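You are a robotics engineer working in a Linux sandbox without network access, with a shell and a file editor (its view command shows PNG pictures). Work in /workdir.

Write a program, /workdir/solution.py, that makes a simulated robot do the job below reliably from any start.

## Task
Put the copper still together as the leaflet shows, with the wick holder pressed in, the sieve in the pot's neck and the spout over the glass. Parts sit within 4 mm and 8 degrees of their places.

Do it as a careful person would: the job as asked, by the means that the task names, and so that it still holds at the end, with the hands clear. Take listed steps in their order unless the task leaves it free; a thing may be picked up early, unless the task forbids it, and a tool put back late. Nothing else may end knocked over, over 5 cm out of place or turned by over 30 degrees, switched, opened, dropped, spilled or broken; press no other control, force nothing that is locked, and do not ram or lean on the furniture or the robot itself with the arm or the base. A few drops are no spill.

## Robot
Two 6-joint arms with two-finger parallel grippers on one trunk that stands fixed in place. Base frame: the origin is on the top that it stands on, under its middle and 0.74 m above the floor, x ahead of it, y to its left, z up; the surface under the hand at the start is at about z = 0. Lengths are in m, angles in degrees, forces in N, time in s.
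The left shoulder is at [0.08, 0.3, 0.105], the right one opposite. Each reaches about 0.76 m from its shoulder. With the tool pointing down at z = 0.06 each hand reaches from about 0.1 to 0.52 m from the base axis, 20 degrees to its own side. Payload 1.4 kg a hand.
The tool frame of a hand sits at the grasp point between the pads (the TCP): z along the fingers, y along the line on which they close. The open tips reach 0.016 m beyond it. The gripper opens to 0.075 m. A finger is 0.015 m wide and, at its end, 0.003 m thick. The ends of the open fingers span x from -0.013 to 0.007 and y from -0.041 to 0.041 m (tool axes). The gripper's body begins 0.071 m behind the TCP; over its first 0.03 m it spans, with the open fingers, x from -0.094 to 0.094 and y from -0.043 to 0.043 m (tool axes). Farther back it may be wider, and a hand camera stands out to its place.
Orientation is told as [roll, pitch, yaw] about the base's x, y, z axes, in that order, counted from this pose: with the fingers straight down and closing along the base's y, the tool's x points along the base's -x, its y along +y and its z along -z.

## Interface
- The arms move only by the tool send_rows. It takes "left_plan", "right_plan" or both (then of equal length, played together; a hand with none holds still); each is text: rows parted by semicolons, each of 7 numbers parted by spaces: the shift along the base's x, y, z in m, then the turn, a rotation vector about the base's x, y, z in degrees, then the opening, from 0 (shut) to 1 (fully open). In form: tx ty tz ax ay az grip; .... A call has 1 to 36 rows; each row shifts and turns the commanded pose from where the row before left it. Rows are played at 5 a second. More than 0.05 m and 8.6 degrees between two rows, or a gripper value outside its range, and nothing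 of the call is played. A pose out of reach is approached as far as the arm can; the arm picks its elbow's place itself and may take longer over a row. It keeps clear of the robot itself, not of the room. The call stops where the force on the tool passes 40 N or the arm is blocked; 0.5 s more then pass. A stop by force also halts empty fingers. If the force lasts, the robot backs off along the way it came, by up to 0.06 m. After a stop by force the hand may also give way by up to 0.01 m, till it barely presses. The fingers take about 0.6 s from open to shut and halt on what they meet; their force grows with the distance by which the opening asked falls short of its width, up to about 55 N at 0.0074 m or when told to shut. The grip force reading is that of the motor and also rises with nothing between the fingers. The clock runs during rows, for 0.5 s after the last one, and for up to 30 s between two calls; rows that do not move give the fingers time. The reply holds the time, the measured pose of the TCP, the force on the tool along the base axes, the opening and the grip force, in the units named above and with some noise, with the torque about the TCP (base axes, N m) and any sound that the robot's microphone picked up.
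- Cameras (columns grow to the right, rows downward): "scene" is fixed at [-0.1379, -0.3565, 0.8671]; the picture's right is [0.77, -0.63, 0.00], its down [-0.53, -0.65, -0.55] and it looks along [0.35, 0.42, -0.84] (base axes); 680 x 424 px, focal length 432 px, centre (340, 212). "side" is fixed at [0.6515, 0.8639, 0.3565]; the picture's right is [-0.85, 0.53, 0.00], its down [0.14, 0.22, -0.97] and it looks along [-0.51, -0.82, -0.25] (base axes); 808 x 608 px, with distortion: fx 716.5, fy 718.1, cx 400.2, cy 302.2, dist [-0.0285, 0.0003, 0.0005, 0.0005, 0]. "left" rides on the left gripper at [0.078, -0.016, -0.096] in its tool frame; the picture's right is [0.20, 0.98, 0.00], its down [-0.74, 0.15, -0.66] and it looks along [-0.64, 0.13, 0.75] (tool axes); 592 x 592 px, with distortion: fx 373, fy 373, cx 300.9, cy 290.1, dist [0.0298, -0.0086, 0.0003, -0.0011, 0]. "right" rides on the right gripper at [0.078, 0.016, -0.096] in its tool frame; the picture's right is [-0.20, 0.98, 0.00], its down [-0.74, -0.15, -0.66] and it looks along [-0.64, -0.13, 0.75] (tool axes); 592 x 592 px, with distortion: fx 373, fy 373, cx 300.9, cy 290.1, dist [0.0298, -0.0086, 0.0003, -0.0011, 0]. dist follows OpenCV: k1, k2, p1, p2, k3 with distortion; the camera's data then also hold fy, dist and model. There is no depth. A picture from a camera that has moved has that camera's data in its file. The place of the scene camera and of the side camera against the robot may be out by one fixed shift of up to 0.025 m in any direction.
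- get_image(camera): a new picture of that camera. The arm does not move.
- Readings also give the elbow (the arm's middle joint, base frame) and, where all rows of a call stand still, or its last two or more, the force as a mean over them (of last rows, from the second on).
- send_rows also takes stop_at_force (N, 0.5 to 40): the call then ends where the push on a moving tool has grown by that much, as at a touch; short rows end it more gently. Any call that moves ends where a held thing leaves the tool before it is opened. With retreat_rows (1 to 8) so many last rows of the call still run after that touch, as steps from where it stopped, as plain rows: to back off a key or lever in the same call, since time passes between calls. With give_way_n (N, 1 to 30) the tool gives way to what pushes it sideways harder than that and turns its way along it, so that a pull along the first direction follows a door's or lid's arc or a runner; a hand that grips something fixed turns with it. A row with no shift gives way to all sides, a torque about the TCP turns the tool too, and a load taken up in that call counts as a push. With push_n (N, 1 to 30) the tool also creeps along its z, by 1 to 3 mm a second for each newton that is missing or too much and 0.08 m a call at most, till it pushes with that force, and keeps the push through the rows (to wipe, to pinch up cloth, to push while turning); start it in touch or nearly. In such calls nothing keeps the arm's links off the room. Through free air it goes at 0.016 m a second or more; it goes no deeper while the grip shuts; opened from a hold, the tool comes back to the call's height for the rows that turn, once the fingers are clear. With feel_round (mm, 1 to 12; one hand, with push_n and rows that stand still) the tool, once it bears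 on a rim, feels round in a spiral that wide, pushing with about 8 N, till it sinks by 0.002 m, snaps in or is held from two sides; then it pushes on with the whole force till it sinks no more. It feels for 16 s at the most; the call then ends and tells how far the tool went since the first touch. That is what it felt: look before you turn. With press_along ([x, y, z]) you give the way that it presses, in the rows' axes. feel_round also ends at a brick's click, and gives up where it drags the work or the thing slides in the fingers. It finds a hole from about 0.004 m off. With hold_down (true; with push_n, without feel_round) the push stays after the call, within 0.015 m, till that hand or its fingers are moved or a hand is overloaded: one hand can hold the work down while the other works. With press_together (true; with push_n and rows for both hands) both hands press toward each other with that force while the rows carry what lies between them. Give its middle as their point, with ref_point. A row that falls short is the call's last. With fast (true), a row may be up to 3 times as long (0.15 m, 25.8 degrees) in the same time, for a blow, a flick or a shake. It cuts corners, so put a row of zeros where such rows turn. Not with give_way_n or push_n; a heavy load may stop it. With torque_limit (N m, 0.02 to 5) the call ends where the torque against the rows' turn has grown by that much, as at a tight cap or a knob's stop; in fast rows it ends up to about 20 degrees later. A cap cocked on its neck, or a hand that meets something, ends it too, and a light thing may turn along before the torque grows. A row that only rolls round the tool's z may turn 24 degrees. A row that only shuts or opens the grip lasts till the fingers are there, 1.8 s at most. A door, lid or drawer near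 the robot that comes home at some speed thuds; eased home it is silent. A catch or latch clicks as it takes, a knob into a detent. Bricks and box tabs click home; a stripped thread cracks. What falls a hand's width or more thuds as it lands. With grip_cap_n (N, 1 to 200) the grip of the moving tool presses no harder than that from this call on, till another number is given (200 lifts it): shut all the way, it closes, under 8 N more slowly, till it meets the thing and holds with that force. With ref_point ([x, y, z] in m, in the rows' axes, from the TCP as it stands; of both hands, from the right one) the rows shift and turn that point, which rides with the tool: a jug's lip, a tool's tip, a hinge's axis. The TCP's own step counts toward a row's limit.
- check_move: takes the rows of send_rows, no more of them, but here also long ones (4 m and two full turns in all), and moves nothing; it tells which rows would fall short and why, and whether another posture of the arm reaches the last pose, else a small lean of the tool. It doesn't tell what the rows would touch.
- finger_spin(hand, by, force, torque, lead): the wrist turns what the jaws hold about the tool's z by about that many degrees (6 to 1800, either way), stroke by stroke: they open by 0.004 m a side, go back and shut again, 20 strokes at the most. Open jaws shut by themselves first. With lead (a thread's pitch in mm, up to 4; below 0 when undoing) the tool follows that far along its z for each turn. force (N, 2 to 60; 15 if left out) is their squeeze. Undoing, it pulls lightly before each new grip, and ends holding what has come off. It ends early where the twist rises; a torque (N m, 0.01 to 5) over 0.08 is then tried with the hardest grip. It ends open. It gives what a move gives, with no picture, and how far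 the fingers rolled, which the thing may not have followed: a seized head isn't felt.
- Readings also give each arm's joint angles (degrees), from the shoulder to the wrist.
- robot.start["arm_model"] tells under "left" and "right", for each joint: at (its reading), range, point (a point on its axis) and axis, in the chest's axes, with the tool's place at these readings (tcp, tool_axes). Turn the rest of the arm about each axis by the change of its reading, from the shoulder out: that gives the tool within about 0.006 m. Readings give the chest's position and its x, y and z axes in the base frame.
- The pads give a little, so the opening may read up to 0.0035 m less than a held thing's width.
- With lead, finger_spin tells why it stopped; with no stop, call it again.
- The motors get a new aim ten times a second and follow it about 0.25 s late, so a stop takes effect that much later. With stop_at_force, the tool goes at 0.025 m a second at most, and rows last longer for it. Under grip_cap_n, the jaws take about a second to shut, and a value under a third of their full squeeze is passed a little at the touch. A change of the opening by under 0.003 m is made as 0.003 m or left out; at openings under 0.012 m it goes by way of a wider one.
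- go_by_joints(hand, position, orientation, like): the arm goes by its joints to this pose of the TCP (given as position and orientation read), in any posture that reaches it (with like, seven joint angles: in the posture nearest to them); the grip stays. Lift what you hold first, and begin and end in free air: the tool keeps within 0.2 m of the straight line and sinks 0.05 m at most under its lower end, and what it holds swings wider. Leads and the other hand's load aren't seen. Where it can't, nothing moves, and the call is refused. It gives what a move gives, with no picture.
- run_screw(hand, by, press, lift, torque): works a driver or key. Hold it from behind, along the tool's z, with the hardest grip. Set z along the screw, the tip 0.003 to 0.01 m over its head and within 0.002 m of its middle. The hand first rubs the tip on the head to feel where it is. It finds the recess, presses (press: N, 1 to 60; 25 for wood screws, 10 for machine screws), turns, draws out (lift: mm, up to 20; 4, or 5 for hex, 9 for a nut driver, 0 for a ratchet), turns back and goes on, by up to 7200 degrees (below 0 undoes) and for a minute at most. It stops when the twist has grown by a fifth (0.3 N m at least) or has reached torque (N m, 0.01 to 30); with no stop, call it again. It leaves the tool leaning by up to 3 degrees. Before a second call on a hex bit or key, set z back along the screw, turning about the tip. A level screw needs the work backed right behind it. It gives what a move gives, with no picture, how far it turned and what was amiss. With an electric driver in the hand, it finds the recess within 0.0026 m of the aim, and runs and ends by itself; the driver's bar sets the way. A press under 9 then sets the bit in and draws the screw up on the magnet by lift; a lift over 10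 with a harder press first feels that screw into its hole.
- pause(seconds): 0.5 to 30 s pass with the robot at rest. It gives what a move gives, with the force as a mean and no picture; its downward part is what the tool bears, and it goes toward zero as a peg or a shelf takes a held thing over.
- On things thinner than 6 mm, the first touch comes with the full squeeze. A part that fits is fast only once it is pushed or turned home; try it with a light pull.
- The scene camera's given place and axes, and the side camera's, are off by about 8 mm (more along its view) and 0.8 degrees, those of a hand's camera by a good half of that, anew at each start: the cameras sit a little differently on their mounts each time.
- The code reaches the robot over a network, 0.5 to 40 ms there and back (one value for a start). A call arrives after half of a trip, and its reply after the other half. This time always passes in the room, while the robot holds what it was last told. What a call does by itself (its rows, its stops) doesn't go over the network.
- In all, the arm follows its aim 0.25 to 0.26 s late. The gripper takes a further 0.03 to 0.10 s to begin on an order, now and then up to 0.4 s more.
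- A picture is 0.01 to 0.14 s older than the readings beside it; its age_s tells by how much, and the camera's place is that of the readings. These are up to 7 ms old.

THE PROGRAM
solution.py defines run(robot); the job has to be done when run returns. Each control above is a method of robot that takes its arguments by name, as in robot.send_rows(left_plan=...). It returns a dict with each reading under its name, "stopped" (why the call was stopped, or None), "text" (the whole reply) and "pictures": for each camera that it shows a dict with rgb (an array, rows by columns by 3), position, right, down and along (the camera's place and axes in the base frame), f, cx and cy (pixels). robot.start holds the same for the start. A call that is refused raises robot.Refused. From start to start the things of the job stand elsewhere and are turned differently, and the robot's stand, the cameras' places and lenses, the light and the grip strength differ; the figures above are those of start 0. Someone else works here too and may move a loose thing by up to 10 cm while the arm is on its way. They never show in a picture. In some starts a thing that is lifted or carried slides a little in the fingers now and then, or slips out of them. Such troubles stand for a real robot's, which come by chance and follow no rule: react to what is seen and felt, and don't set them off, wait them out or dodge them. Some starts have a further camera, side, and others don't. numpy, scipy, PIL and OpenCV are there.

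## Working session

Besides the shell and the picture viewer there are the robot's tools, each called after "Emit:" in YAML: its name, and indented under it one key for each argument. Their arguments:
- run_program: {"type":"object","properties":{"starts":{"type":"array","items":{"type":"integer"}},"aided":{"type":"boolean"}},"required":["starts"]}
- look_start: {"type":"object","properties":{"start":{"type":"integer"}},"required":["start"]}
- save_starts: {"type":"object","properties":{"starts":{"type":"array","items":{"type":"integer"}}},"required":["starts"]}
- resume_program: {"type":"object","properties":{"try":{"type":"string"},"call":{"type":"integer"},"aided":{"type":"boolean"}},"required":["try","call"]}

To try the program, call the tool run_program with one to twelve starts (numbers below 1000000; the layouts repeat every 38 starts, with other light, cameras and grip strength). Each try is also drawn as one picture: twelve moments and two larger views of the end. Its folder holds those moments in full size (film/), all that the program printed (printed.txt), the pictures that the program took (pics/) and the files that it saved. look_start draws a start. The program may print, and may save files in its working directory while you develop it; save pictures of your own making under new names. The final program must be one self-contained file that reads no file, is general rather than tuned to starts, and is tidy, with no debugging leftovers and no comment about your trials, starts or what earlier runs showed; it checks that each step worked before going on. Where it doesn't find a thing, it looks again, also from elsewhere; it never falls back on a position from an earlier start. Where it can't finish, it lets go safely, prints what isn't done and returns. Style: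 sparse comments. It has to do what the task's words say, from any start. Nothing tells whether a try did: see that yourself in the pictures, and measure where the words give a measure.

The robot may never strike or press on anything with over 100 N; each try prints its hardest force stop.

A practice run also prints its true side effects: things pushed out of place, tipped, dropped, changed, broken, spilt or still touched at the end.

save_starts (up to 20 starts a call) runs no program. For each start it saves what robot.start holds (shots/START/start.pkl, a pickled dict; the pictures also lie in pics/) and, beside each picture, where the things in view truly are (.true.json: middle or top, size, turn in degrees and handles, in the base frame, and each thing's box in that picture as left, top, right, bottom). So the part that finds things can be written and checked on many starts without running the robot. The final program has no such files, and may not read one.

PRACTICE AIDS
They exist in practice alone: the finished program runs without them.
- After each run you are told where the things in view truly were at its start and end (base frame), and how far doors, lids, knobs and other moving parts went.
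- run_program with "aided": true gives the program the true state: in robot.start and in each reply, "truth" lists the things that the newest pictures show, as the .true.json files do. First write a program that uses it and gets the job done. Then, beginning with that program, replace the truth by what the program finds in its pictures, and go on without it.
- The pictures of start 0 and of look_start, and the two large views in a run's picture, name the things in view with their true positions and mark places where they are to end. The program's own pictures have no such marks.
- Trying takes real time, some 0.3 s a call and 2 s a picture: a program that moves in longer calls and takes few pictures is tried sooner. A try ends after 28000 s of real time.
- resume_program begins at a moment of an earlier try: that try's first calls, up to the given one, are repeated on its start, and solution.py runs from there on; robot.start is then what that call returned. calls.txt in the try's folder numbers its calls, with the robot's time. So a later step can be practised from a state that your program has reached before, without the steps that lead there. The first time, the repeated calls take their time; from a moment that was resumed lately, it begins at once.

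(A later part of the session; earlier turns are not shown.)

```bash
cd /workdir && cat src/a_kin.py src/b_geom.py src/c_models.py
```

```text
"""Puts the copper still together with two arms and their hand cameras."""
import base64
import zlib
from collections import Counter, namedtuple
from functools import cache, cached_property
from itertools import takewhile

import cv2
import numpy as np
from scipy.sparse.csgraph import dijkstra
from scipy.spatial import ConvexHull, cKDTree
from scipy.spatial.transform import Rotation

MM, DEG = 1e-3, np.pi / 180
UP = np.array([0.0, 0.0, 1.0])
FAR = 0.05


class Trouble(Exception):
    """A step did not go as planned."""


class Lost(Exception):
    """The job cannot be finished."""


# ---------------------------------------------------------------- poses

def dot(a, b):
    return (a * b).sum(-1)


def norm(v):
    return np.linalg.norm(v, axis=-1)


def unit(v):
    v = np.asarray(v, float)
    return v / np.maximum(norm(v), 1e-12)[..., None]


def pose(R=None, p=(0, 0, 0)):
    p = np.asarray(p, float)
    R = np.eye(3) if R is None else np.asarray(R, float)
    T = np.zeros(np.broadcast_shapes(R.shape[:-2], p.shape[:-1]) + (4, 4))
    T[..., :3, :3], T[..., :3, 3], T[..., 3, 3] = R, p, 1
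    return T


def shift(p):
    return pose(None, p)


def spin(axis, angle):
    """Turns about the x, y or z axis (0, 1, 2)."""
    c, s, i, j = np.cos(angle), np.sin(angle), (axis + 1) % 3, (axis + 2) % 3
    T = np.zeros(np.shape(angle) + (4, 4)) + np.eye(4)
    T[..., i, i], T[..., i, j], T[..., j, i], T[..., j, j] = c, -s, s, c
    return T


def inv(T):
    R = T[..., :3, :3].swapaxes(-1, -2)
    return pose(R, -(R @ T[..., :3, 3:])[..., 0])


def apply(T, points):
    return np.asarray(points) @ T[..., :3, :3].swapaxes(-1, -2) + (T[..., None, :3, 3] if T.ndim > 2 else T[:3, 3])


def nudge(T, step):
    """T shifted by step[:3] and turned about its origin by step[3:], both in the outer axes."""
    return pose(Rotation.from_rotvec(step[..., 3:]).as_matrix() @ T[..., :3, :3], T[..., :3, 3] + step[..., :3])


def offset(A, B):
    """The step that nudges A to B."""
    turn = Rotation.from_matrix(B[..., :3, :3] @ A[..., :3, :3].swapaxes(-1, -2)).as_rotvec()
    return np.concatenate([B[..., :3, 3] - A[..., :3, 3], turn], -1)


def small(step):
    return nudge(np.eye(4), np.asarray(step, float))


def tilt(T):
    return np.arccos(np.clip(T[..., 2, 2], -1, 1))


def heading(T):
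    return np.arctan2(T[1, 0] - T[0, 1], T[0, 0] + T[1, 1])


# ---------------------------------------------------------------- kinematics

SIDE = {'left': 1.0, 'right': -1.0}
DOWN = np.diag([-1.0, 1.0, -1.0])
UPPER, FORE, FORE_BEND, WRIST, TOOL_Z, TOOL_X = 0.264, 0.25224, 13.76 * DEG, 0.074, 0.1663, 0.044
LIMITS = DEG * np.array([[-145, -80, 42, -88, -80, -118], [145, 110, 165, 88, 80, 118]])
FULL = 0.075


def foot(hand):
    return np.array([0.06, 0.3 * SIDE[hand], 0.105])


def links(q):
    """Frames of the upper arm, forearm, wrist and tool, from the arm's foot."""
    q = np.moveaxis(np.asarray(q, float), -1, 0)
    upper = spin(2, q[0]) @ shift([0.02, 0, 0]) @ spin(1, q[1])
    fore = upper @ shift([0, 0, UPPER]) @ spin(1, q[2])
    wrist = fore @ shift([-FORE * np.sin(FORE_BEND), 0, FORE * np.cos(FORE_BEND)]) @ spin(1, q[3])
    tool = wrist @ shift([0, 0, WRIST]) @ spin(0, -q[4]) @ spin(2, q[5]) @ shift([TOOL_X, 0, TOOL_Z])
    return upper, fore, wrist, tool


def joints(T):
    """Joint angles for tool poses given from the arm's foot; out of reach, the elbow is straight."""
    x, z = T[..., :3, 0], T[..., :3, 2]
    knuckle = T[..., :3, 3] - TOOL_Z * z - TOOL_X * x
    q0 = np.arctan2(knuckle[..., 1], knuckle[..., 0])
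    out = np.stack([np.cos(q0), np.sin(q0), 0 * q0], -1)
    across = np.cross(UP, out)
    pitch = np.arctan2(dot(z, out), z[..., 2]) % (2 * np.pi)
    r, h = dot(knuckle, out) - 0.02 - WRIST * np.sin(pitch), knuckle[..., 2] - WRIST * np.cos(pitch)
    bend = np.arccos(np.clip((r * r + h * h - UPPER ** 2 - FORE ** 2) / (2 * UPPER * FORE), -1, 1))
    q1 = np.arctan2(r, h) - np.arctan2(FORE * np.sin(bend), UPPER + FORE * np.cos(bend))
    x0 = out * np.cos(pitch)[..., None] - UP * np.sin(pitch)[..., None]
    return np.stack([q0, q1, bend + FORE_BEND, pitch - q1 - bend - FORE_BEND,
                     np.arcsin(np.clip(dot(z, across), -1, 1)), np.arctan2(dot(x, np.cross(z, x0)), dot(x, x0))], -1)


def room(q):
    """How far the joints are from their limits and the wrist from the base axis, as an angle."""
    elbow, pitch = q[..., 1] + q[..., 2], q[..., 1:4].sum(-1)
    out = 0.02 + UPPER * np.sin(q[..., 1]) + FORE * np.sin(elbow - FORE_BEND) + WRIST * np.sin(pitch)
    return np.minimum(np.minimum(q - LIMITS[0], LIMITS[1] - q).min(-1), 4 * (out - 0.06))


def read_pose(reply, hand):
    R = Rotation.from_euler('xyz', reply[hand + '_orientation'], degrees=True).as_matrix() @ DOWN
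    return pose(R, reply[hand + '_position'])


def mount(hand):
    s = SIDE[hand]
    u, _, vt = np.linalg.svd([[0.2031 * s, -0.7389, -0.6425], [0.9792, 0.1533 * s, 0.1333 * s], [0, -0.6562, 0.7546]])
    return pose(u @ vt, [0.078, -0.016 * s, -0.096])
from a_kin import *


# ---------------------------------------------------------------- solids

def spread(counts):
    """For runs of the given lengths: the run of each element and the fraction along it."""
    counts = np.maximum(np.ceil(counts), 1).astype(int)
    run = np.repeat(np.arange(len(counts)), counts)
    return run, (np.arange(len(run)) - (np.cumsum(counts) - counts)[run] + 0.5) / counts[run]


def bezier(points, count):
    a, b, c, d = np.array(points, float)
    t = np.linspace(0, 1, count)[:, None]
    return (1 - t) ** 3 * a + 3 * t * (1 - t) ** 2 * b + 3 * t * t * (1 - t) * c + t ** 3 * d


class Lathe:
    """A turned solid about z. Profile rows: radius, height (mm) and the label of the faces from there on."""

    def __init__(self, profile, at=(0, 0, 0), notch=0.0):
        self.rz = np.array([p[:2] for p in profile], float) * MM
        self.at, self.notch, self.labels = np.array(at, float) * MM, notch * MM, []
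        for p in profile[:-1]:
            self.labels.append(p[2] if len(p) > 2 else self.labels[-1])
        self.step = np.diff(self.rz, axis=0)
        self.normal = unit(self.step[:, ::-1] * [1, -1])
        middle = (self.rz[:, 1].min() + self.rz[:, 1].max()) / 2
        self.centre, self.radius = self.at + middle * UP, norm(self.rz - [0, middle]).max()

    def kept(self, x, y):
        return (x < 0) | (abs(y) >= self.notch)

    def place(self, rz, turn):
        return np.c_[rz[:, 0] * np.cos(turn), rz[:, 0] * np.sin(turn), rz[:, 1]]

    def hit(self, eye, rays):
        o = eye - self.at
        (r0, z0), (dr, dz) = self.rz[:-1].T, self.step.T
        flat = abs(dz) < 1e-7
        slope = dr / np.where(flat, 1, dz)
        aa, ab = dot(rays[:, :2], rays[:, :2])[:, None], (rays[:, :2] @ o[:2])[:, None]
        rise = rays[:, 2:] + 1e-12
        a, b = r0 + slope * (o[2] - z0), slope * rise
        A, B = aa - b * b, ab - a * b
        disc = B * B - A * (o[:2] @ o[:2] - a * a)
        t = (-B - np.sign(dz) * np.sqrt(np.maximum(disc, 0))) / (A + 1e-18)
        u = np.where(disc > 0, (o[2] + t * rise - z0) / np.where(flat, 1, dz), -1)
        t[:, flat] = (z0[flat] - o[2]) / rise
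        r2 = o[:2] @ o[:2] + t[:, flat] * (2 * ab + t[:, flat] * aa)
        u[:, flat] = (np.sqrt(np.maximum(r2, 0)) - r0[flat]) / dr[flat]
        ok = (u >= 0) & (u <= 1) & (t > 0)
        if self.notch:
            ok &= self.kept(o[0] + t * rays[:, :1], o[1] + t * rays[:, 1:2])
        t[~ok] = np.inf
        return t.min(1), t.argmin(1)

    def edges(self, eye, spacing):
        """Points on the creases and the outline, their directions and the outward normals there."""
        o = eye - self.at
        far, bearing = np.hypot(o[0], o[1]), np.arctan2(o[1], o[0])
        (r, z), n, before = self.rz[:-1].T, self.normal, np.roll(self.normal, 1, 0)
        i, u = spread(2 * np.pi * r / spacing)
        turn = 2 * np.pi * u
        view = np.c_[far * np.cos(turn - bearing) - r[i], o[2] - z[i]]
        front, front_before = dot(view, n[i]) > 0, dot(view, before[i]) > 0
        crease = (dot(n, before) < 0.8) | (np.array(self.labels) != np.roll(self.labels, 1))
        ok = (r[i] > 0) & ((front != front_before) | (front & crease[i]))
        i, turn = i[ok], turn[ok]
        c = (r - n[:, 1] * (o[2] - z) / (n[:, 0] + 1e-12)) / (far + 1e-12)
        j, u = spread(norm(self.step) / spacing)
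        j, u = j[abs(c[j]) < 1], u[abs(c[j]) < 1]
        side = bearing + np.r_[np.arccos(c[j]), -np.arccos(c[j])]
        j, u = np.tile(j, 2), np.tile(u, 2)
        points = self.place(np.r_[self.rz[i], self.rz[j] + u[:, None] * self.step[j]], np.r_[turn, side])
        along = np.r_[np.c_[-np.sin(turn), np.cos(turn), 0 * turn], unit(self.place(self.step[j], side))]
        out = self.place(np.r_[unit(n + before)[i], n[j]], np.r_[turn, side])
        ok = self.kept(points[:, 0], points[:, 1])
        return points[ok] + self.at, along[ok], out[ok]

    @cached_property
    def field(self):
        cell, corner = 0.5 * MM, np.array([0, self.rz[:, 1].min() - FAR])
        solid = np.zeros(((self.rz.max(0) + FAR - corner) / cell + 2).astype(int)[::-1], np.uint8)
        cv2.fillPoly(solid, [np.rint((self.rz - corner) / cell).astype(np.int32)], 1)
        inside, outside = (cv2.distanceTransform(m, cv2.DIST_L2, cv2.DIST_MASK_PRECISE) for m in (solid, 1 - solid))
        return cell, corner[1], (outside - inside) * cell

    def distance(self, points):
        cell, low, field = self.field
        x, y, z = (points - self.at).T
        row = np.clip((z - low) / cell + 0.5, 0, len(field) - 1).astype(int)
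        return field[row, np.minimum(np.hypot(x, y) / cell + 0.5, field.shape[1] - 1).astype(int)]

    def balls(self, spacing):
        j, u = spread(norm(self.step) / spacing)
        rz = self.rz[j] + (u - u[np.searchsorted(j, j)])[:, None] * self.step[j]
        i, u = spread(2 * np.pi * rz[:, 0] / spacing)
        return np.c_[self.place(rz[i], 2 * np.pi * u) + self.at, 0 * u]


class Tube:
    """A round tube along a path (mm)."""

    def __init__(self, path, thickness, label):
        self.path, self.bore, self.labels = np.array(path, float) * MM, thickness * MM / 2, [label]
        self.beads = self.middle(0.4 * self.bore)
        self.tree = cKDTree(self.beads)
        self.centre = (self.path.min(0) + self.path.max(0)) / 2
        self.radius = norm(self.path - self.centre).max() + self.bore

    def middle(self, spacing):
        length = np.r_[0, np.cumsum(norm(np.diff(self.path, axis=0)))]
        s = np.linspace(0, length[-1], int(length[-1] / spacing) + 2)
        return np.stack([np.interp(s, length, a) for a in self.path.T], 1)

    def hit(self, eye, rays):
        c = self.beads - eye
        mid = rays @ c.T
        i, j = np.nonzero(mid > np.sqrt(np.maximum(dot(c, c) - self.bore ** 2, 0)))
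        t = np.full(len(rays), np.inf)
        np.minimum.at(t, i, mid[i, j] - np.sqrt(np.maximum(mid[i, j] ** 2 - dot(c, c)[j] + self.bore ** 2, 0)))
        return t, np.zeros(len(t), int)

    def edges(self, eye, spacing):
        mid = self.middle(spacing)
        along = unit(np.gradient(mid, axis=0))
        view = eye - mid - along * dot(eye - mid, along)[:, None]
        lean = np.minimum(self.bore / norm(view), 1)[:, None]
        side = np.cross(along, unit(view)) * np.sqrt(1 - lean ** 2)
        out = np.r_[unit(view) * lean + side, unit(view) * lean - side]
        return np.r_[mid, mid] + self.bore * out, np.r_[along, along], out

    def distance(self, points):
        return self.tree.query(points, distance_upper_bound=2 * FAR)[0] - self.bore

    def balls(self, spacing):
        mid = self.middle(spacing)
        return np.c_[mid, np.full(len(mid), self.bore)]


class Hull:
    """The convex hull of some corners (mm)."""

    def __init__(self, corners, label):
        self.corners, self.labels = np.array(corners, float) * MM, [label]
        hull = ConvexHull(self.corners)
        self.planes = np.unique(hull.equations.round(9), axis=0)
        n = hull.equations[:, :3]
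        sides = np.array([(*np.delete(hull.simplices[f], k), f, g) for f in range(len(n))
                          for k, g in enumerate(hull.neighbors[f]) if f < g and n[f] @ n[g] < 0.9999])
        self.ends, self.faces = sides[:, :2], n[sides[:, 2:]]
        self.centre = (self.corners.min(0) + self.corners.max(0)) / 2
        self.radius = norm(self.corners - self.centre).max()

    def hit(self, eye, rays):
        rate = rays @ self.planes[:, :3].T + 1e-15
        t = -(self.planes[:, :3] @ eye + self.planes[:, 3]) / rate
        near, far = np.where(rate < 0, t, -np.inf).max(1), np.where(rate > 0, t, np.inf).min(1)
        return np.where((near < far) & (near > 0), near, np.inf), np.zeros(len(t), int)

    def edges(self, eye, spacing):
        a, b = self.corners[self.ends.T]
        front = dot(self.faces, (eye - a)[:, None]) > 0
        shown = (front[:, 0] != front[:, 1]) | (front[:, 0] & (dot(self.faces[:, 0], self.faces[:, 1]) < 0.8))
        i, u = spread(norm(b - a) / spacing)
        i, u = i[shown[i]], u[shown[i]]
        return a[i] + (b - a)[i] * u[:, None], unit(b - a)[i], unit(self.faces.sum(1))[i]

    def distance(self, points):
        return (self.planes[:, :3] @ points.T + self.planes[:, 3:]).max(0)

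    def balls(self, spacing):
        return np.c_[self.corners, np.zeros(len(self.corners))]


def box(xs, ys, zs, label=''):
    return Hull([(x, y, z) for x in xs for y in ys for z in zs], label)


class Shape:
    """Some solids that make one body."""

    def __init__(self, *solids):
        self.solids = solids
        points = np.concatenate([s.balls(5 * MM) for s in solids])
        self.low, self.high = (points[:, :3] - points[:, 3:]).min(0), (points[:, :3] + points[:, 3:]).max(0)
        self.centre = (self.low + self.high) / 2
        self.radius = (norm(points[:, :3] - self.centre) + points[:, 3]).max() + MM

    @cached_property
    def balls(self):
        spacing = 4 * MM + self.radius / 7
        balls = np.concatenate([s.balls(spacing) for s in self.solids])
        balls = balls[np.argsort(-norm(balls[:, :3] - self.centre))]
        return balls[np.unique(np.rint(balls[:, :3] / spacing), axis=0, return_index=True)[1]]

    @cached_property
    def classes(self):
        return [np.array([LABELS.index(label) for label in s.labels]) for s in self.solids]

    def cast(self, T, eye, rays):
        """Distance to the first face that each ray meets, and the class of that face."""
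        eye, rays = apply(inv(T), eye), rays @ T[:3, :3]
        best, kind = np.full(len(rays), np.inf), np.zeros(len(rays), int)
        for solid, classes in zip(self.solids, self.classes):
            c = solid.centre - eye
            mid = rays @ c
            near = np.flatnonzero((c @ c - mid * mid < solid.radius ** 2) & (mid > -solid.radius))
            if len(near):
                t, face = solid.hit(eye, rays[near])
                nearer = t < best[near]
                best[near[nearer]], kind[near[nearer]] = t[nearer], classes[face[nearer]]
        return best, kind

    def distance(self, points):
        return np.min([s.distance(points) for s in self.solids], 0)
from b_geom import *


# ---------------------------------------------------------------- the kit (mm)

def ring(inner, outer, low, high, bevel, label, **more):
    return Lathe([(inner, low, label), (outer, low), (outer, high), (inner + bevel, high), (inner, high - bevel),
                  (inner, low)], **more)


def post(radius, low, high, label, at):
    return Lathe([(0, low, label), (radius, low), (radius, high), (0, high)], at=at)


def helix():
    turn = np.linspace(270, 1440, 80) * DEG
    return np.r_[bezier([(0, 0, 33.5), (-16.8, -3.4, 36.5), (-15.7, -23.9, 38.3), (0, -21.9, 40)], 14)[:-1],
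                 np.c_[21.9 * np.cos(turn), 21.9 * np.sin(turn), 29.14 + 2.305 * turn],
                 bezier([(21.9, 0, 87.1), (23.7, 13.9, 88.5), (3.3, 17.3, 91), (0, 0, 91.8)], 14)[1:]]


def finger():
    tip = [(x, y, z) for x, z, thick in ((-5, 15.5, 2.3), (6.1, 15.5, 2.3), (6.4, 12.9, 2.8)) for y in (0, thick)]
    mid = [(-27.9, 0, -16.6), (7.9, 0, -16.6), (-27.9, 6.6, -16.6), (8.5, 6.6, -16.6)]
    top = [(x, y, -58) for x in (-55.8, 10.7) for y in (0, 21.9)]
    root = [(x, y, -71) for x in (-100, 10.7) for y in (0, 21.9)]
    return Shape(Hull(tip + mid, 'hand'), Hull(mid + top, 'hand'), Hull(top + root, 'hand'))


LEGS = [(43 * np.cos(a * DEG), 43 * np.sin(a * DEG), 0) for a in (90, 210, 330)]
SHAPES = {
    'board': Shape(
        box((-64.4, 230), (-64.6, 64.6), (0, 20), 'board'),
        ring(24.6, 28, 20, 27, 1.1, 'board ring'),
        ring(20.7, 24.1, 20, 25, 1.1, 'board ring', at=(196, 0, 0)),
        *(ring(4.3, 7.9, 20, 32, 1.1, 'board socket', at=at) for at in LEGS),
        ring(36.5, 41.1, 70, 84, 1.5, 'board rim', at=(130, 0, 0), notch=8),
        Lathe([(0, 20, 'board stand'), (35.9, 20), (25.4, 25.5), (25.4, 57), (32, 64.9), (41, 64.9), (41, 70), (0, 70)],
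              at=(130, 0, 0)),
        box((280.2, 480.6), (-77.5, -33.1), (0, 20), 'board strip'),
        box((275.6, 445.8), (122, 158.2), (0, 7.8), 'board rack'),
        post(13, 7.8, 104, 'board rack', (295.7, 140.1, 0)), post(13, 7.8, 22, 'board rack', (425.7, 140.1, 0))),
    'leaflet': Shape(
        Hull([(x, y, z) for x in (-210.4, 210.4) for y, z in ((-96.7, 4.5), (50.4, 259.7), (53, 258.3), (-94, 0))],
             'leaflet')),
    'burner': Shape(Lathe(
        [(0, 0, 'burner'), (23, 0), (23.9, 1), (23.9, 18.8, 'burner top'), (12.1, 30), (8.1, 30), (7.3, 29.2),
         (7.3, 18.4), (0, 18.4)])),
    'wick': Shape(Lathe(
        [(0, 0, 'wick plug'), (5.5, 0), (6.6, 1.1), (6.7, 9.2, 'wick'), (11, 9.2), (11, 20.8),
         (3, 20.8, 'wick tip'), (3.1, 28.1), (0, 28.1)])),
    'trivet': Shape(
        ring(37.7, 47.9, 58.1, 67.9, 1.5, 'trivet'),
        *(Lathe([(0, 0, 'trivet leg'), (2.6, 0), (3.6, 1), (3.6, 58.1), (0, 58.1)], at=at) for at in LEGS)),
    'pot': Shape(Lathe(
        [(0, 0, 'pot'), (34.6, 0), (35.6, 1), (35.6, 7.7), (43.2, 7.7), (47, 16), (49.2, 24), (50, 32), (48.9, 40),
         (46.3, 48), (41.6, 56), (33.8, 63), (24, 70, 'pot neck'), (24, 89.9), (21.9, 89.9), (20.7, 88.6, 'pot inside'),
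         (20.7, 71), (17, 71), (17, 70), (40, 40), (33, 5), (0, 5)])),
    'sieve': Shape(Lathe(
        [(0, 0, 'sieve'), (19.8, 0), (19.8, 2.5), (2.6, 2.5, 'sieve knob'), (2.6, 20), (6.1, 22.5), (6.3, 34.2),
         (5, 36.5), (0, 36.5)])),
    'column': Shape(Lathe(
        [(17, 0, 'column foot'), (19.3, 0), (20.1, 0.8), (20.1, 11.6, 'column'), (23.9, 11.6), (23.9, 29.5),
         (24.1, 29.5), (24.1, 36.8), (23.9, 36.8), (23.9, 56.8), (22, 56.8), (20.7, 55.4, 'column inside'), (20.7, 15.6),
         (17, 15.6), (17, 0)])),
    'dome': Shape(Lathe(
        [(0, 0, 'dome foot'), (19, 0), (19.9, 0.9), (19.9, 11.8), (23.8, 11.8, 'dome'), (27.2, 18), (29, 24), (29.4, 30),
         (28.3, 36.5), (24.3, 44), (17.4, 50), (11.6, 56), (9.5, 60.2, 'dome neck'), (9.5, 74), (7.4, 74), (5.5, 72.1),
         (5.5, 60), (0, 60)])),
    'glass': Shape(Lathe(
        [(0, 0, 'glass'), (19.3, 0), (20.1, 40), (17, 40, 'glass inside'), (17, 6), (0, 6)])),
    'pail': Shape(
        Lathe([(0, 0, 'pail'), (34.5, 0), (35.5, 1), (35.5, 85.3), (37.5, 86.9), (37.5, 89.7), (33.6, 89.7, 'pail inside'),
               (33.6, 2.5), (12, 2.5), (12, 33), (9.8, 33), (5.7, 22), (5.7, 2.5), (0, 2.5)]),
        Tube([(34, 0, 11.5), (54.4, 0, 9.3), (59.9, 0, 4)], 6.2, 'pail spout')),
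    'coil': Shape(
        Lathe([(0, 0, 'coil stem'), (4, 0), (5, 1), (5, 33.3), (0, 33.3)]),
        Tube(helix(), 6.85, 'coil'),
        Lathe([(0, 90.8, 'coil cup'), (4.7, 90.8), (9, 99.3), (9, 116.3), (10.7, 122), (8.9, 122), (5.5, 117.7),
               (5.5, 105), (0, 105)])),
    'pipe': Shape(
        Lathe([(0, 81.2, 'pipe end'), (4, 81.2), (5, 82.2), (5, 93.2), (10.3, 93.2), (10.3, 95.5), (6.1, 98.7, 'pipe well'),
               (6.1, 132.7), (3.7, 132.7), (2.8, 131.8), (2.8, 112), (0, 112)]),
        Lathe([(0, 0, 'pipe end'), (4, 0), (5, 1), (5, 11.8), (10.3, 11.8), (10.3, 14.1), (6.1, 17.3), (0, 17.3)],
              at=(130, 0, 0)),
        Tube(bezier([(0, 0, 98.8), (38.4, 0, 133.7), (139.4, 0, 127.8), (130, 0, 20.3)], 40), 9.6, 'pipe')),
    'thermometer': Shape(Lathe(
        [(0, 0, 'thermometer stem'), (2, 0), (2.4, 0.5), (2.4, 16.1, 'thermometer'), (14.9, 19), (14.9, 30.4),
         (14.1, 30.4, 'thermometer dial'), (0, 30.4)])),
}
FIXTURES, PARTS = list(SHAPES)[:2], list(SHAPES)[2:]
FINGER, PALM = finger(), Shape(box((-100, 12), (-43, 43), (-95, -68), 'hand'))
LABELS = ['', 'hand', *dict.fromkeys(label for shape in SHAPES.values() for s in shape.solids for label in s.labels)]
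OWNER = np.array([list(SHAPES).index(label.split()[0]) if k > 1 else -1 for k, label in enumerate(LABELS)])
```

```bash
cd /workdir && cat src/d_world.py src/e_motion.py src/f_net.py
```

```text
from c_models import *


# ---------------------------------------------------------------- the robot's body

def balls_of(*rows):
    return np.array([ball for row in rows for ball in row], float) * MM


LINK_BALLS = [
    balls_of([(0, 0, z, 36) for z in (70, 115, 160, 205)], [(0, 0, 264, 48)]),
    balls_of([(-35, 0, 15, 42), (-60, 0, 55, 36), (-60, 0, 245, 42)], [(-60, 0, z, 32) for z in (95, 130, 165, 200)]),
    balls_of([(0, 0, 40, 38), (-48, 0, 74, 44), (0, 0, 74, 38)]),
    balls_of([(-44, 0, -115, 33), (-44, 0, -148, 33)],
             [(x, y, -83, 19) for x in (-84, -58, -32, -6) for y in (-30, 0, 30)])]
CAMERA_BALLS = balls_of([(0, -8, -130, 12), (25, -11, -125, 10), (50, -14, -119, 10), (86, -18, -107, 14)],
                        [(*apply(mount('left'), MM * np.array([x, y, z - 13.5])) / MM, 7)
                         for x in (-7.5, 7.5) for y in (-7.5, 7.5) for z in (-7.5, 7.5)])
FINGER_BALLS = balls_of(*([(x, r, z, r) for x in xs] for z, r, xs in (
    (14, 2.3, (-3, 4)), (7, 2.5, (-9, -2, 5)), (0, 3, (-13, -4, 5)), (-8, 3.7, (-18, -7, 4)), (-17, 5, (-23, -10, 3)),
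    (-29, 7.5, (-30, -14, 2)), (-44, 10.5, (-37, -18, 0)), (-63, 12, (-84, -67, -50, -33, -16, 0)))))
FOOT_BALLS = balls_of([(0, 0, -75, 45), (0, 0, -35, 45), (0, 0, 0, 62)])
MAST_BALLS = balls_of([(0, 0, 25, 60), (0, 0, 70, 50), (-60, 0, 780, 130)],
                      [(-170 * t, 0, 100 + 500 * t, 28) for t in np.linspace(0, 1, 14)])
PLATE = Shape(box((-36, 36), (-100, 100), (0, 8)))
ARM_UNITS = np.repeat([DEG, DEG, MM, DEG, MM, DEG, MM, DEG], 3)
ARM_BIAS = ARM_UNITS * [0, 0.5, 0, 0.4, 0, 0, 0, 1, -2, 0, 0, 0, 1, 0, -3.5, 0, -0.9, 0, 0, 0, 0, 0, 0, 0]
ARM_DOUBT = ARM_UNITS * np.r_[0.5, 0.6, 0.6, 2.3, 1.7, 2.3, 3, 3, 5, 0.4, 0.5, 0.5, 10, 3, 3, 0.3, 0.4, 0.2, [0.6] * 3, [0.12] * 3]


class Arm:
    """An arm: its motor angles, and the errors of its joints, camera, foot and present posture."""

    def __init__(self, hand):
        self.hand, self.error = hand, ARM_BIAS
        self.q, self.gap, self.load = np.zeros(6), FULL, None

    def base(self, error):
        return shift(foot(self.hand)) @ small(error[..., 12:18])

    def frames(self, q=None, error=None):
        error = self.error if error is None else error
        *rest, tool = (self.base(error) @ T for T in links((self.q if q is None else q) + error[..., :6]))
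        return *rest, tool @ small(error[..., 18:])

    def tool(self, q=None, error=None):
        return self.frames(q, error)[-1]

    def lens(self, error=None):
        return mount(self.hand) @ small((self.error if error is None else error)[..., 6:12])

    def solve(self, T):
        return joints(inv(self.base(self.error)) @ T @ inv(small(self.error[18:]))) - self.error[:6]

    def hand_balls(self, gap):
        finger = FINGER_BALLS + [0, gap / 2, 0, 0]
        return np.r_[LINK_BALLS[3], CAMERA_BALLS * [1, SIDE[self.hand], 1, 1], finger, finger * [1, -1, 1, 1]]

    def balls(self, q, gap, extra=np.zeros((0, 4))):
        sets = [*LINK_BALLS[:3], np.r_[self.hand_balls(gap), extra]]
        points = np.concatenate([apply(T, b[:, :3]) for T, b in zip(self.frames(q), sets)], -2)
        return points, np.concatenate(sets)[:, 3]

    def height(self, q):
        points, radii = self.balls(q, self.gap)
        return (points[..., 2] - radii)[..., len(LINK_BALLS[0]):].min(-1)


# ---------------------------------------------------------------- the scene

def block(xs, ys, zs):
    return Shape(box(*(np.array(span) / MM for span in (xs, ys, zs))))


LEAFLET_ROOM = Shape(Hull([(x, y, z) for x in (-214, 214) for y, z in ((-102, 0), (48, 268), (100, 268), (100, 0))], ''))
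ROUND_TABLE = [block((-1.5, -0.66), (-1, 1), (0, 0.35)), block((0.85, 1.5), (-1, 1), (0, 0.35)),
               block((-1.5, 1.5), (0.39, 1), (0, 1))]
BEYOND_SHOULDERS = [block((-1, 1), (0.53, 1.5), (0, 0.3)), block((-1, 1), (-1.5, -0.53), (0, 0.3))]
AHEAD = Shape(Hull([(x, y, z) for y in (-900, 900) for x, z in ((390, 0), (540, 270), (900, 270), (900, 0))], ''),
              box((590, 900), (-900, 900), (0, 1000)))


def separation(a, ra, b, rb):
    """The least gap between two sets of balls, for each row of the first."""
    square = dot(a, a)[..., None] + dot(b, b)[..., None, :] - 2 * a @ b.swapaxes(-1, -2)
    return (np.sqrt(np.maximum(square, 0)) - ra[:, None] - rb).min((-1, -2))


class World:
    """Where everything is thought to be. A held thing's pose is kept in the frame of the tool."""

    def __init__(self):
        self.arms = {hand: Arm(hand) for hand in SIDE}
        self.poses, self.proof, self.last_seen, self.clues = {}, {}, {}, {}
        sizes = {**dict.fromkeys(SIDE, 24), **dict.fromkeys(SHAPES, 6)}
        ends = np.cumsum(list(sizes.values()))
        self.slots = {key: np.arange(end - size, end) for (key, size), end in zip(sizes.items(), ends)}
        self.cov = np.diag(np.r_[ARM_DOUBT, ARM_DOUBT, np.ones(6 * len(SHAPES))] ** 2)

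    def holder(self, name):
        return next((arm for arm in self.arms.values() if arm.load == name), None)

    def other(self, arm):
        return next(a for a in self.arms.values() if a is not arm)

    def where(self, name):
        arm = self.holder(name)
        return arm.tool() @ self.poses[name] if arm else self.poses[name]

    def centre(self, name):
        return apply(self.where(name), SHAPES[name].centre)

    def put(self, name, T, doubt, proof=0):
        slot = self.slots[name]
        self.poses[name], self.proof[name] = T, proof
        self.cov[slot], self.cov[:, slot] = 0, 0
        self.cov[slot, slot] = np.square(doubt)

    def forget(self, name):
        self.last_seen[name] = self.centre(name)
        del self.poses[name], self.proof[name]
        for arm in self.arms.values():
            arm.load = None if arm.load == name else arm.load

    def assume(self, name, T, doubt):
        """Takes it as a measurement that the thing stands at T."""
        slot = self.slots[name]
        gain = self.cov[:, slot] @ np.linalg.inv(self.cov[np.ix_(slot, slot)] + np.diag(np.square(doubt)))
        self.restore(self.state(), gain @ offset(self.poses[name], T))
        self.cov = self.cov - gain @ self.cov[slot]

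    def cruise(self):
        """The height above which no loose or unknown thing can be in the way."""
        return 0.11 if {*FIXTURES, 'pipe'} <= set(self.poses) else 0.165

    def on_table(self, points, margin=0.0):
        if 'board' not in self.poses:
            return (abs(points[..., :2] - [0.33, 0]) < [0.3 + margin, 0.55 + margin]).all(-1)
        return (abs(apply(inv(self.poses['board']), points)[..., :2] - [0.055, 0]) < [0.56 + margin, 0.3 + margin]).all(-1)

    def loosen(self, key, doubt):
        slot = self.slots[key][-len(doubt):]
        self.cov[slot, slot] += np.square(doubt)

    def state(self):
        return {hand: arm.error for hand, arm in self.arms.items()}, dict(self.poses)

    def restore(self, state, step=None):
        """Goes back to an earlier state, changed by a step."""
        step = np.zeros(len(self.cov)) if step is None else step
        for hand, error in state[0].items():
            self.arms[hand].error = error + step[self.slots[hand]]
        self.poses = {name: nudge(T, step[self.slots[name]]) if step[self.slots[name]].any() else T
                      for name, T in state[1].items()}

    def move(self, arm, q, gap):
        """Takes new readings. What was known of the error of the old posture fades."""
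        kept, slot = np.exp(-travel(q, arm.q) / 0.15), self.slots[arm.hand][18:]
        arm.q, arm.gap, arm.error = q, gap, arm.error * np.repeat([1, kept], [18, 6])
        self.cov[slot] *= kept
        self.cov[:, slot] *= kept
        self.loosen(arm.hand, ARM_DOUBT[18:] * np.sqrt(1 - kept ** 2))

    def obstacles(self, without):
        found = [(LEAFLET_ROOM if name == 'leaflet' else SHAPES[name], self.where(name))
                 for name in self.poses if name not in without]
        found += [(PLATE, shift(foot(hand) * [1, 1, 0])) for hand in SIDE]
        if 'board' in self.poses:
            found += [(shape, self.poses['board']) for shape in ROUND_TABLE]
        else:
            found += [(shape, np.eye(4)) for shape in BEYOND_SHOULDERS]
        return found if 'leaflet' in self.poses else found + [(AHEAD, np.eye(4))]

    def gaps(self, points, radii, without=(), table=True):
        """The distance of each ball from the table and the things on it."""
        flat, r = points.reshape(-1, 3), np.broadcast_to(radii, points.shape[:-1]).ravel()
        gap = np.minimum(flat[:, 2] - r + (0 if table else 1), FAR)
        for shape, T in self.obstacles(without):
            centre, half = apply(T, shape.centre), abs(T[:3, :3]) @ (shape.high - shape.low) / 2
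            near = np.flatnonzero(abs(flat[:, 2] - centre[2]) < half[2] + r + gap)
            for k in (1, 0):
                near = near[abs(flat[near, k] - centre[k]) < half[k] + r[near] + gap[near]]
            if len(near):
                gap[near] = np.minimum(gap[near], shape.distance(apply(inv(T), flat[near])) - r[near])
        return gap.reshape(points.shape[:-1])

    def clearance(self, *how, **more):
        return self.clearances(*how, **more).min(1)

    def clearances(self, arm, q, gap, without=(), load=None, alone=False, tips=1.0):
        """How far the arm keeps from the room and from the robot in each posture. A load is a name and its pose in the tool."""
        extra = np.zeros((0, 4))
        if load:
            extra = SHAPES[load[0]].balls
            extra, without = np.c_[apply(load[1], extra[:, :3]), extra[:, 3]], (*without, load[0])
        points, radii = arm.balls(q, gap, extra)
        upper, hand = len(LINK_BALLS[0]), sum(map(len, LINK_BALLS[:3]))
        best = (self.gaps(points[:, upper:], radii[upper:], without) * np.where(radii[upper:] < 6 * MM, tips, 1)).min(1)
        other = self.other(arm)
        fixed = [MAST_BALLS, FOOT_BALLS + [*foot(other.hand), 0]]
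        if not alone:
            fixed.append(np.column_stack(other.balls(other.q, other.gap))[:hand + len(LINK_BALLS[3]) + 4])
            fixed.append([[*other.tool()[:3, 3], 0.05]])
        fixed, own = np.concatenate(fixed), FOOT_BALLS + [*foot(arm.hand), 0]
        some = np.flatnonzero((radii > 0.01) | (np.arange(len(radii)) % 5 == 0))
        far = some[some >= hand]
        body = np.minimum(separation(points[:, some], radii[some], fixed[:, :3], fixed[:, 3]),
                          separation(points[:, far], radii[far], own[:, :3], own[:, 3]))
        body = np.minimum(body, separation(points[:, far], radii[far], points[:, :upper], radii[:upper]))
        return np.c_[best, 1.5 * (body - 0.01)]

    def cast(self, eye, rays, without=()):
        """Distance and class of what each ray meets first."""
        best, kind = np.full(len(rays), np.inf), np.zeros(len(rays), int)
        bodies = [(SHAPES[name], self.where(name)) for name in self.poses if name not in without]
        for arm in self.arms.values():
            bodies += [(PALM, arm.tool()), *((FINGER, T) for T in fingers(arm.tool(), arm.gap))]
        for shape, T in bodies:
            c = apply(T, shape.centre) - eye
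            mid = rays @ c
            near = np.flatnonzero((c @ c - mid * mid < shape.radius ** 2) & (mid > -shape.radius))
            if len(near):
                t, face = shape.cast(T, eye, rays[near])
                nearer = t < best[near]
                best[near[nearer]], kind[near[nearer]] = t[nearer], face[nearer]
        return best, kind

    def behind_robot(self, arm, eye, rays, reach):
        """Which rays meet the mast, a foot or the other arm within their reach."""
        other = self.other(arm)
        balls = np.r_[np.column_stack(other.balls(other.q, other.gap))[:sum(map(len, LINK_BALLS)) + 4], MAST_BALLS,
                      np.column_stack(arm.balls(arm.q, arm.gap))[:len(LINK_BALLS[0])],
                      np.concatenate([FOOT_BALLS + [*foot(hand), 0] for hand in SIDE])]
        c = balls[:, :3] - eye
        mid = rays @ c.T
        return ((mid > 0) & (mid < reach[:, None]) & (dot(c, c) - mid * mid < (balls[:, 3] + 4 * MM) ** 2)).any(1)


def fingers(tool, gap):
    return [tool @ shift([0, s * gap / 2, 0]) @ np.diag([1.0, s, 1, 1]) for s in (1, -1)]


# ---------------------------------------------------------------- paths

LEVER = np.array([0.45, 0.45, 0.35, 0.25, 0.2, 0.12])


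def travel(a, b):
    return norm((a - b) * LEVER)


def grow(arm, ends, passable, rounds, rng):
    """Grows a tree of postures from either end till they meet. Returns the postures between the ends, or None."""
    nodes, parents, sides = ends, np.array([-1, -1]), np.array([0, 1])
    for k in range(2 * rounds):
        mine, others, count = np.flatnonzero(sides == k % 2), np.flatnonzero(sides != k % 2), 48
        near, far = nodes[rng.choice(mine, count)], nodes[rng.choice(others, count)]
        wander = near + rng.uniform(0, 1, (count, 1)) ** 2 * (far - near) + rng.normal(0, 0.35, near.shape)
        moved = rng.normal(0, 1, (count, 6)) * [0.04, 0.04, 0.04, 0, 0, 0.4] + [0, 0, 0.04, 0, 0, 0]
        aims = np.where(rng.random((count, 1)) < 0.5, wander, arm.solve(nudge(arm.tool(near), moved)))
        origin = mine[travel(aims[:, None], nodes[mine]).argmin(1)]
        share = np.minimum(rng.uniform(0.02, 0.14, count) / (travel(aims, nodes[origin]) + 1e-9), 1)
        aims = nodes[origin] + share[:, None] * (aims - nodes[origin])
        ok = passable(nodes[origin], aims)
        new = len(nodes) + np.arange(ok.sum())
        nodes, parents, sides = np.r_[nodes, aims[ok]], np.r_[parents, origin[ok]], np.r_[sides, 0 * new + k % 2]
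        if not len(new):
            continue
        length = travel(nodes[new, None], nodes[others]) * rng.uniform(1, 1.3, (len(new), len(others)))
        order = np.argsort(length.min(1))[:8]
        pairs = np.c_[new[order], others[length.argmin(1)[order]]]
        for pair in pairs[passable(*nodes[pairs.T])][:1]:
            chains = [[i] for i in pair]
            for chain in chains:
                while parents[chain[-1]] > 1:
                    chain.append(parents[chain[-1]])
            return nodes[chains[0] + chains[1]]
    return None


def route(world, arm, goal, gap, rng):
    """Postures that lead to the goal with as wide a berth as can be had, or None. A load stays low and over the table."""
    load = (arm.load, world.poses[arm.load]) if arm.load else None
    ends = np.array([arm.q, goal])
    at_ends, room_at_ends, low_at_ends = world.clearances(arm, ends, gap, load=load), room(ends), arm.height(ends)
    carried = arm.tool(ends) @ load[1] if load else None
    if at_ends[1, 0] < min(at_ends[0, 0], -3 * MM):
        return None

    def free(q):
        away = slope * travel(q[:, None], ends)
        ok = room(q) > min(room_at_ends.min() - 0.01, 0.03)
        ok &= arm.height(q) > np.minimum((low_at_ends - 5 * MM + 2 * away).min(1), cruise)
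        if load:
            T = arm.tool(q) @ load[1]
            ok &= (tilt(T) < tilt(carried).max() + 0.6 * licence) & (T[:, 2, 3] < carried[:, 2, 3].max() + 0.1 * licence)
            ok &= world.on_table(T[:, :3, 3], 0.03 * (licence - 1)) | (away.min(1) < 0.05 * slope * licence)
        if ok.any():
            least = np.minimum((at_ends - 2 * MM + away[ok, :, None]).min(1), berth)
            ok[ok] = (world.clearances(arm, q[ok], gap, load=load) > least).all(1)
        return ok

    def passable(a, b):
        run, u = spread(travel(a, b) / 0.01)
        u += 0.5 / np.bincount(run)[run]
        ok = np.ones(len(a), bool)
        for first in (0, 2, 1, 3):
            some = np.flatnonzero(ok[run] & (np.arange(len(run)) % 4 == first))
            if len(some):
                ok[run[some[~free(a[run[some]] + (b - a)[run[some]] * u[some, None])]]] = False
        return ok

    for berth, slope, licence, rounds in ((0.035, 0.15, 1, 6), (0.025, 0.12, 1, 10), (0.018, 0.08, 2, 15), (0.012, 0.05, 3, 25),
                                          (0.008, 0.03, 9, 50)):
        cruise = 0 if len(world.poses) == len(SHAPES) and (load or berth < 0.02) else world.cruise()
        if passable(ends[:1], ends[1:])[0]:
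            return [goal]
        between = grow(arm, ends, passable, rounds, rng)
        if between is not None:
            nodes = np.r_[ends, between]
            i, j = np.triu_indices(len(nodes), 1)
            cost = np.zeros((len(nodes),) * 2)
            cost[i, j] = (travel(nodes[i], nodes[j]) + 0.05) * passable(nodes[i], nodes[j])
            before, path = dijkstra(cost, directed=False, indices=1, return_predecessors=True)[1], [0]
            while path[-1] > -1 and path[-1] != 1:
                path.append(before[path[-1]])
            if path[-1] == 1:
                return list(nodes[path[1:]])
    return None


# ---------------------------------------------------------------- places to look from

def choose_view(world, arm, points, weights, spans, rng, berth=0.03):
    """The posture from which the camera sees most of the weighted points at about their distances, and its worth."""
    count = 6000
    picks = rng.choice(len(points), count, p=weights / weights.sum())
    bearing = np.arctan2(*(points[picks] - foot(arm.hand))[:, 1::-1].T)
    turn, pitch, roll = (rng.normal(0, 1, (3, count)).T * [0.7, 0.45, 0.9] + [0, 0.4, 0]).T
    camera = spin(2, bearing + turn) @ spin(1, -pitch) @ pose(DOWN) @ spin(2, roll) @ arm.lens()
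    sight = unit(np.c_[rng.uniform(-0.25, 0.25, count), rng.uniform(-0.45, -0.25, count), np.ones(count)])
    sight = (camera[:, :3, :3] @ sight[..., None])[..., 0]
    camera[:, :3, 3] = points[picks] - sight * (spans[picks] * rng.uniform(0.7, 1.4, count))[:, None]
    q = arm.solve(camera @ inv(arm.lens()))
    q = q[(room(q) > 0.06) & (sight[:, 2] < -0.2)][:1200]
    q = q[arm.height(q) > world.cruise() + 5 * MM][:400]
    if not len(q):
        return 0, None
    cameras = arm.tool(q) @ arm.lens()
    shown = quality(cameras, points, spans)
    price = 1 + 0.7 * travel(q, arm.q)
    order = np.argsort(-(shown @ weights) / price)[:200]
    load = (arm.load, world.poses[arm.load]) if arm.load else None
    order = order[world.clearance(arm, q[order], arm.gap, load=load) > berth][:12]
    best, now = (0, None), arm.q
    for k in order:
        some = np.flatnonzero(shown[k])
        arm.q = q[k]
        open_view = unhidden(world, arm, cameras[k, :3, 3], points[some])
        arm.q = now
        best = max(best, ((shown[k] * weights)[some] @ open_view / price[k], q[k]), key=lambda pair: pair[0])
    return best


def quality(cameras, points, spans):
    """How well each camera shows each point, from 0 to 1, if nothing stands between."""
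    v = apply(inv(cameras), points)
    reach, drop = norm(v), cameras[..., 2, 3:] - points[:, 2]
    x, y = np.moveaxis(v[..., :2] / np.maximum(v[..., 2:], MM), -1, 0)
    inside = np.clip(np.minimum(0.76 - abs(x), np.minimum(y + 0.74, -0.02 - y)) / 0.15, 0, 1)
    return inside * np.clip(2 - reach / spans, 0, 1) * np.clip(0.25 + drop / reach, 0, 1)


def unhidden(world, arm, eye, points):
    rays, reach = unit(points - eye), norm(points - eye)
    return (world.cast(eye, rays)[0] > reach - 3 * MM) & ~world.behind_robot(arm, eye, rays, reach)
from d_world import *


# ---------------------------------------------------------------- moving

REST = DEG * np.array([0, 10, 70, 60, 0, 0])
BAND, STILL = DEG * np.array([0.25, 0.55, 0.5, 0.5, 0.45, 0.4]), 0.08 * DEG


class Friction:
    """How far each joint's aim has to lead it: a sag, and a dead band in the sense of its travel."""

    def __init__(self):
        self.terms = np.c_[0 * BAND, BAND]
        self.cov = np.tile(np.diag([0.3 * DEG, 0.12 * DEG]) ** 2, (6, 1, 1))

    def lead(self, sense):
        return self.terms[:, 0] + self.terms[:, 1] * sense

    def reload(self, sag=None):
        """A load was taken up, or put down again."""
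        self.cov[1:5, 0, 0] += (0.5 * DEG) ** 2
        if sag is not None:
            self.terms[:, 0] = sag

    def learn(self, lead, step, distance):
        self.cov += np.diag([0.5 * DEG, 0.06 * DEG]) ** 2 * (distance + 0.006)
        h = np.c_[np.ones(6), np.sign(step)]
        spread = (self.cov @ h[..., None])[..., 0]
        gain = spread / (dot(spread, h) + (0.25 * DEG) ** 2)[:, None] * (abs(step) > STILL)[:, None]
        self.terms += gain * (lead - self.lead(np.sign(step)))[:, None]
        self.cov -= gain[:, :, None] * spread[:, None]


def ramp(start, end, pace):
    """Postures from start to end, one for each row, that speed up and slow down."""
    fine = links(np.linspace(start, end, 11))[-1]
    step = offset(fine[:-1], fine[1:])
    effort = 10 * max(norm(step[:, :3]).max() / 0.042, norm(step[:, 3:]).max() / (7.5 * DEG)) / pace
    rising = np.arange(int(np.ceil(effort + 1.34))) + 0.5
    speed = np.minimum(np.minimum(rising, rising[::-1]), 1.5)
    return start + np.cumsum(speed)[:, None] / speed.sum() * (end - start)


class Driver:
    """Sends rows to the robot and keeps the world's arms up to date."""

    def __init__(self, robot, world):
        self.robot, self.world, self.rng = robot, world, np.random.default_rng(0)
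        self.aim = {hand: read_pose(robot.start, hand) for hand in SIDE}
        self.opening = dict.fromkeys(SIDE, 1.0)
        self.friction = {hand: Friction() for hand in SIDE}
        self.read(robot.start)

    def read(self, reply):
        self.reply = reply
        for hand, arm in self.world.arms.items():
            self.world.move(arm, joints(shift(-foot(hand)) @ read_pose(reply, hand)), reply[hand + '_finger_gap'])

    def aimed(self, arm):
        return joints(shift(-foot(arm.hand)) @ self.aim[arm.hand])

    def play(self, arm, postures, gap=None, **options):
        """Plays one row for each posture. Returns why the arm stopped, or None."""
        hand = arm.hand
        if gap is not None:
            self.opening[hand] = float(np.clip(gap / FULL, 0, 1))
        aims = np.r_[[self.aim[hand]], shift(foot(hand)) @ links(np.array(postures))[-1]]
        steps = offset(aims[:-1], aims[1:]) / [1, 1, 1, DEG, DEG, DEG]
        pieces = 1 + np.maximum(norm(steps[:, :3]) / 0.049, norm(steps[:, 3:]) / 8.5).astype(int)
        steps = np.repeat(steps / pieces[:, None], pieces, 0)
        for first in range(0, len(steps), 36):
            rows = [' '.join(f'{v:.6f}' for v in (*step, self.opening[hand])) for step in steps[first:first + 36]]
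            try:
                reply = self.robot.send_rows(**{hand + '_plan': ';'.join(rows)}, **options)
            except self.robot.Refused as refusal:
                self.aim[hand] = aims[0] if first == 0 else read_pose(self.reply, hand)
                return f'refused: {refusal}'
            self.read(reply)
            stopped = reply['stopped'] or ('out of reach' if 'out of reach' in reply['text'] else None)
            if stopped:
                self.aim[hand] = read_pose(reply, hand)
                return stopped
        self.aim[hand] = aims[-1]
        return None

    def glide(self, arm, postures, pace=1.0, gap=None, free=True):
        """Takes the joints through the postures, allowing for their friction, and learns about it if nothing is touched."""
        friction, origin = self.friction[arm.hand], arm.q
        rows, start, lead = [], origin, self.aimed(arm) - origin
        for end in postures:
            step = end - start
            lead = np.where(abs(step) > STILL, friction.lead(np.sign(step)), lead)
            rows += list(np.clip(ramp(start, end, pace) + lead, *LIMITS))
            start = end
        stopped = self.play(arm, rows, gap)
        if stopped:
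            raise Trouble(f'the {arm.hand} arm was stopped: {stopped}')
        if free:
            friction.learn(rows[-1] - arm.q, step, travel(arm.q, origin))

    def go(self, arm, goal, gap=None):
        path = route(self.world, arm, goal, max(arm.gap, gap or 0), self.rng)
        if path is None:
            raise Trouble(f'no free way for the {arm.hand} arm')
        self.glide(arm, path, 0.6 if arm.load else 0.9, gap)

    def reach(self, arm, T, pace=0.3, gap=None, free=True):
        """Moves the tool in a straight line."""
        step = offset(arm.tool(), T)
        postures = arm.solve(nudge(arm.tool(), np.linspace(0, 1, int(norm(step[:3]) / 0.05) + 2)[1:, None] * step))
        if room(postures).min() < -DEG:
            raise Trouble(f"the place is out of the {arm.hand} arm's reach")
        self.glide(arm, postures, pace, gap, free)

    def settle(self, arm, T, points, tolerance):
        """Brings these points of the tool close to where T has them."""
        for k in range(7):
            self.reach(arm, T, 0.12)
            if norm((apply(arm.tool(), points) - apply(T, points)) * [1, 1, 0.6]).max() < tolerance * (1 + k / 8):
                return

    def grip(self, arm, gap, **options):
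        stopped = self.play(arm, [self.aimed(arm)] * 3, gap, **options)
        if stopped:
            raise Trouble(f'the {arm.hand} hand was stopped: {stopped}')
from e_motion import *


# ---------------------------------------------------------------- telling the parts in a picture

def fold(x):
    h, w, c = x.shape
    return x.reshape(h // 2, 2, w // 2, 2, c).swapaxes(1, 2).reshape(h // 2, w // 2, 4 * c)


def unfold(x):
    h, w, c = x.shape
    return x.reshape(h, w, 2, 2, c // 4).swapaxes(1, 2).reshape(2 * h, 2 * w, c // 4)


def double(x):
    return x.repeat(2, 0).repeat(2, 1)


def relu(x):
    return np.maximum(x, 0)


def convolve(x, weights):
    """A 1 x 1 or 3 x 3 convolution; the last row of the weights is the bias."""
    h, w, c = x.shape
    if len(weights) == c + 1:
        return (x.reshape(-1, c) @ weights[:-1] + weights[-1]).reshape(h, w, -1)
    flat, size = np.pad(x, ((1, 2), (1, 1), (0, 0))).reshape(-1, c), h * (w + 2)
    flat = np.concatenate([flat[k:len(flat) - 2 + k] for k in range(3)], 1)
    y = sum(flat[k * (w + 2):][:size] @ weights[3 * c * k:3 * c * (k + 1)] for k in range(3))
    return y.reshape(h, w + 2, -1)[:, :w] + weights[-1]


def segment(rgb, layers):
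    """A small U-Net: the chance of each label, at half the picture's size."""
    layers = iter(layers)

    def conv(x):
        return convolve(x, next(layers))

    h, w = rgb.shape[:2]
    x = np.pad(rgb, ((0, -h % 32), (0, -w % 32), (0, 0)), 'edge').astype(np.float32) / 64 - 2
    skips = [relu(conv(fold(x)))]
    for blocks in (1, 2, 1, 2):
        x = relu(conv(fold(skips[-1])))
        for _ in range(blocks):
            x = x + relu(conv(x))
        skips.append(x)
    for skip in skips[3:0:-1]:
        x = relu(double(conv(x)) + skip)
        x = x + relu(conv(x))
    x = conv(relu(unfold(conv(x)) + conv(skips[0])))[:h // 2, :w // 2]
    x = np.exp(x - x.max(-1, keepdims=True))
    return x / x.sum(-1, keepdims=True)


@cache
def layers():
    import os, pickle
    return pickle.load(open(os.environ.get('NET', '/workdir/data/w.pkl'), 'rb'))
```

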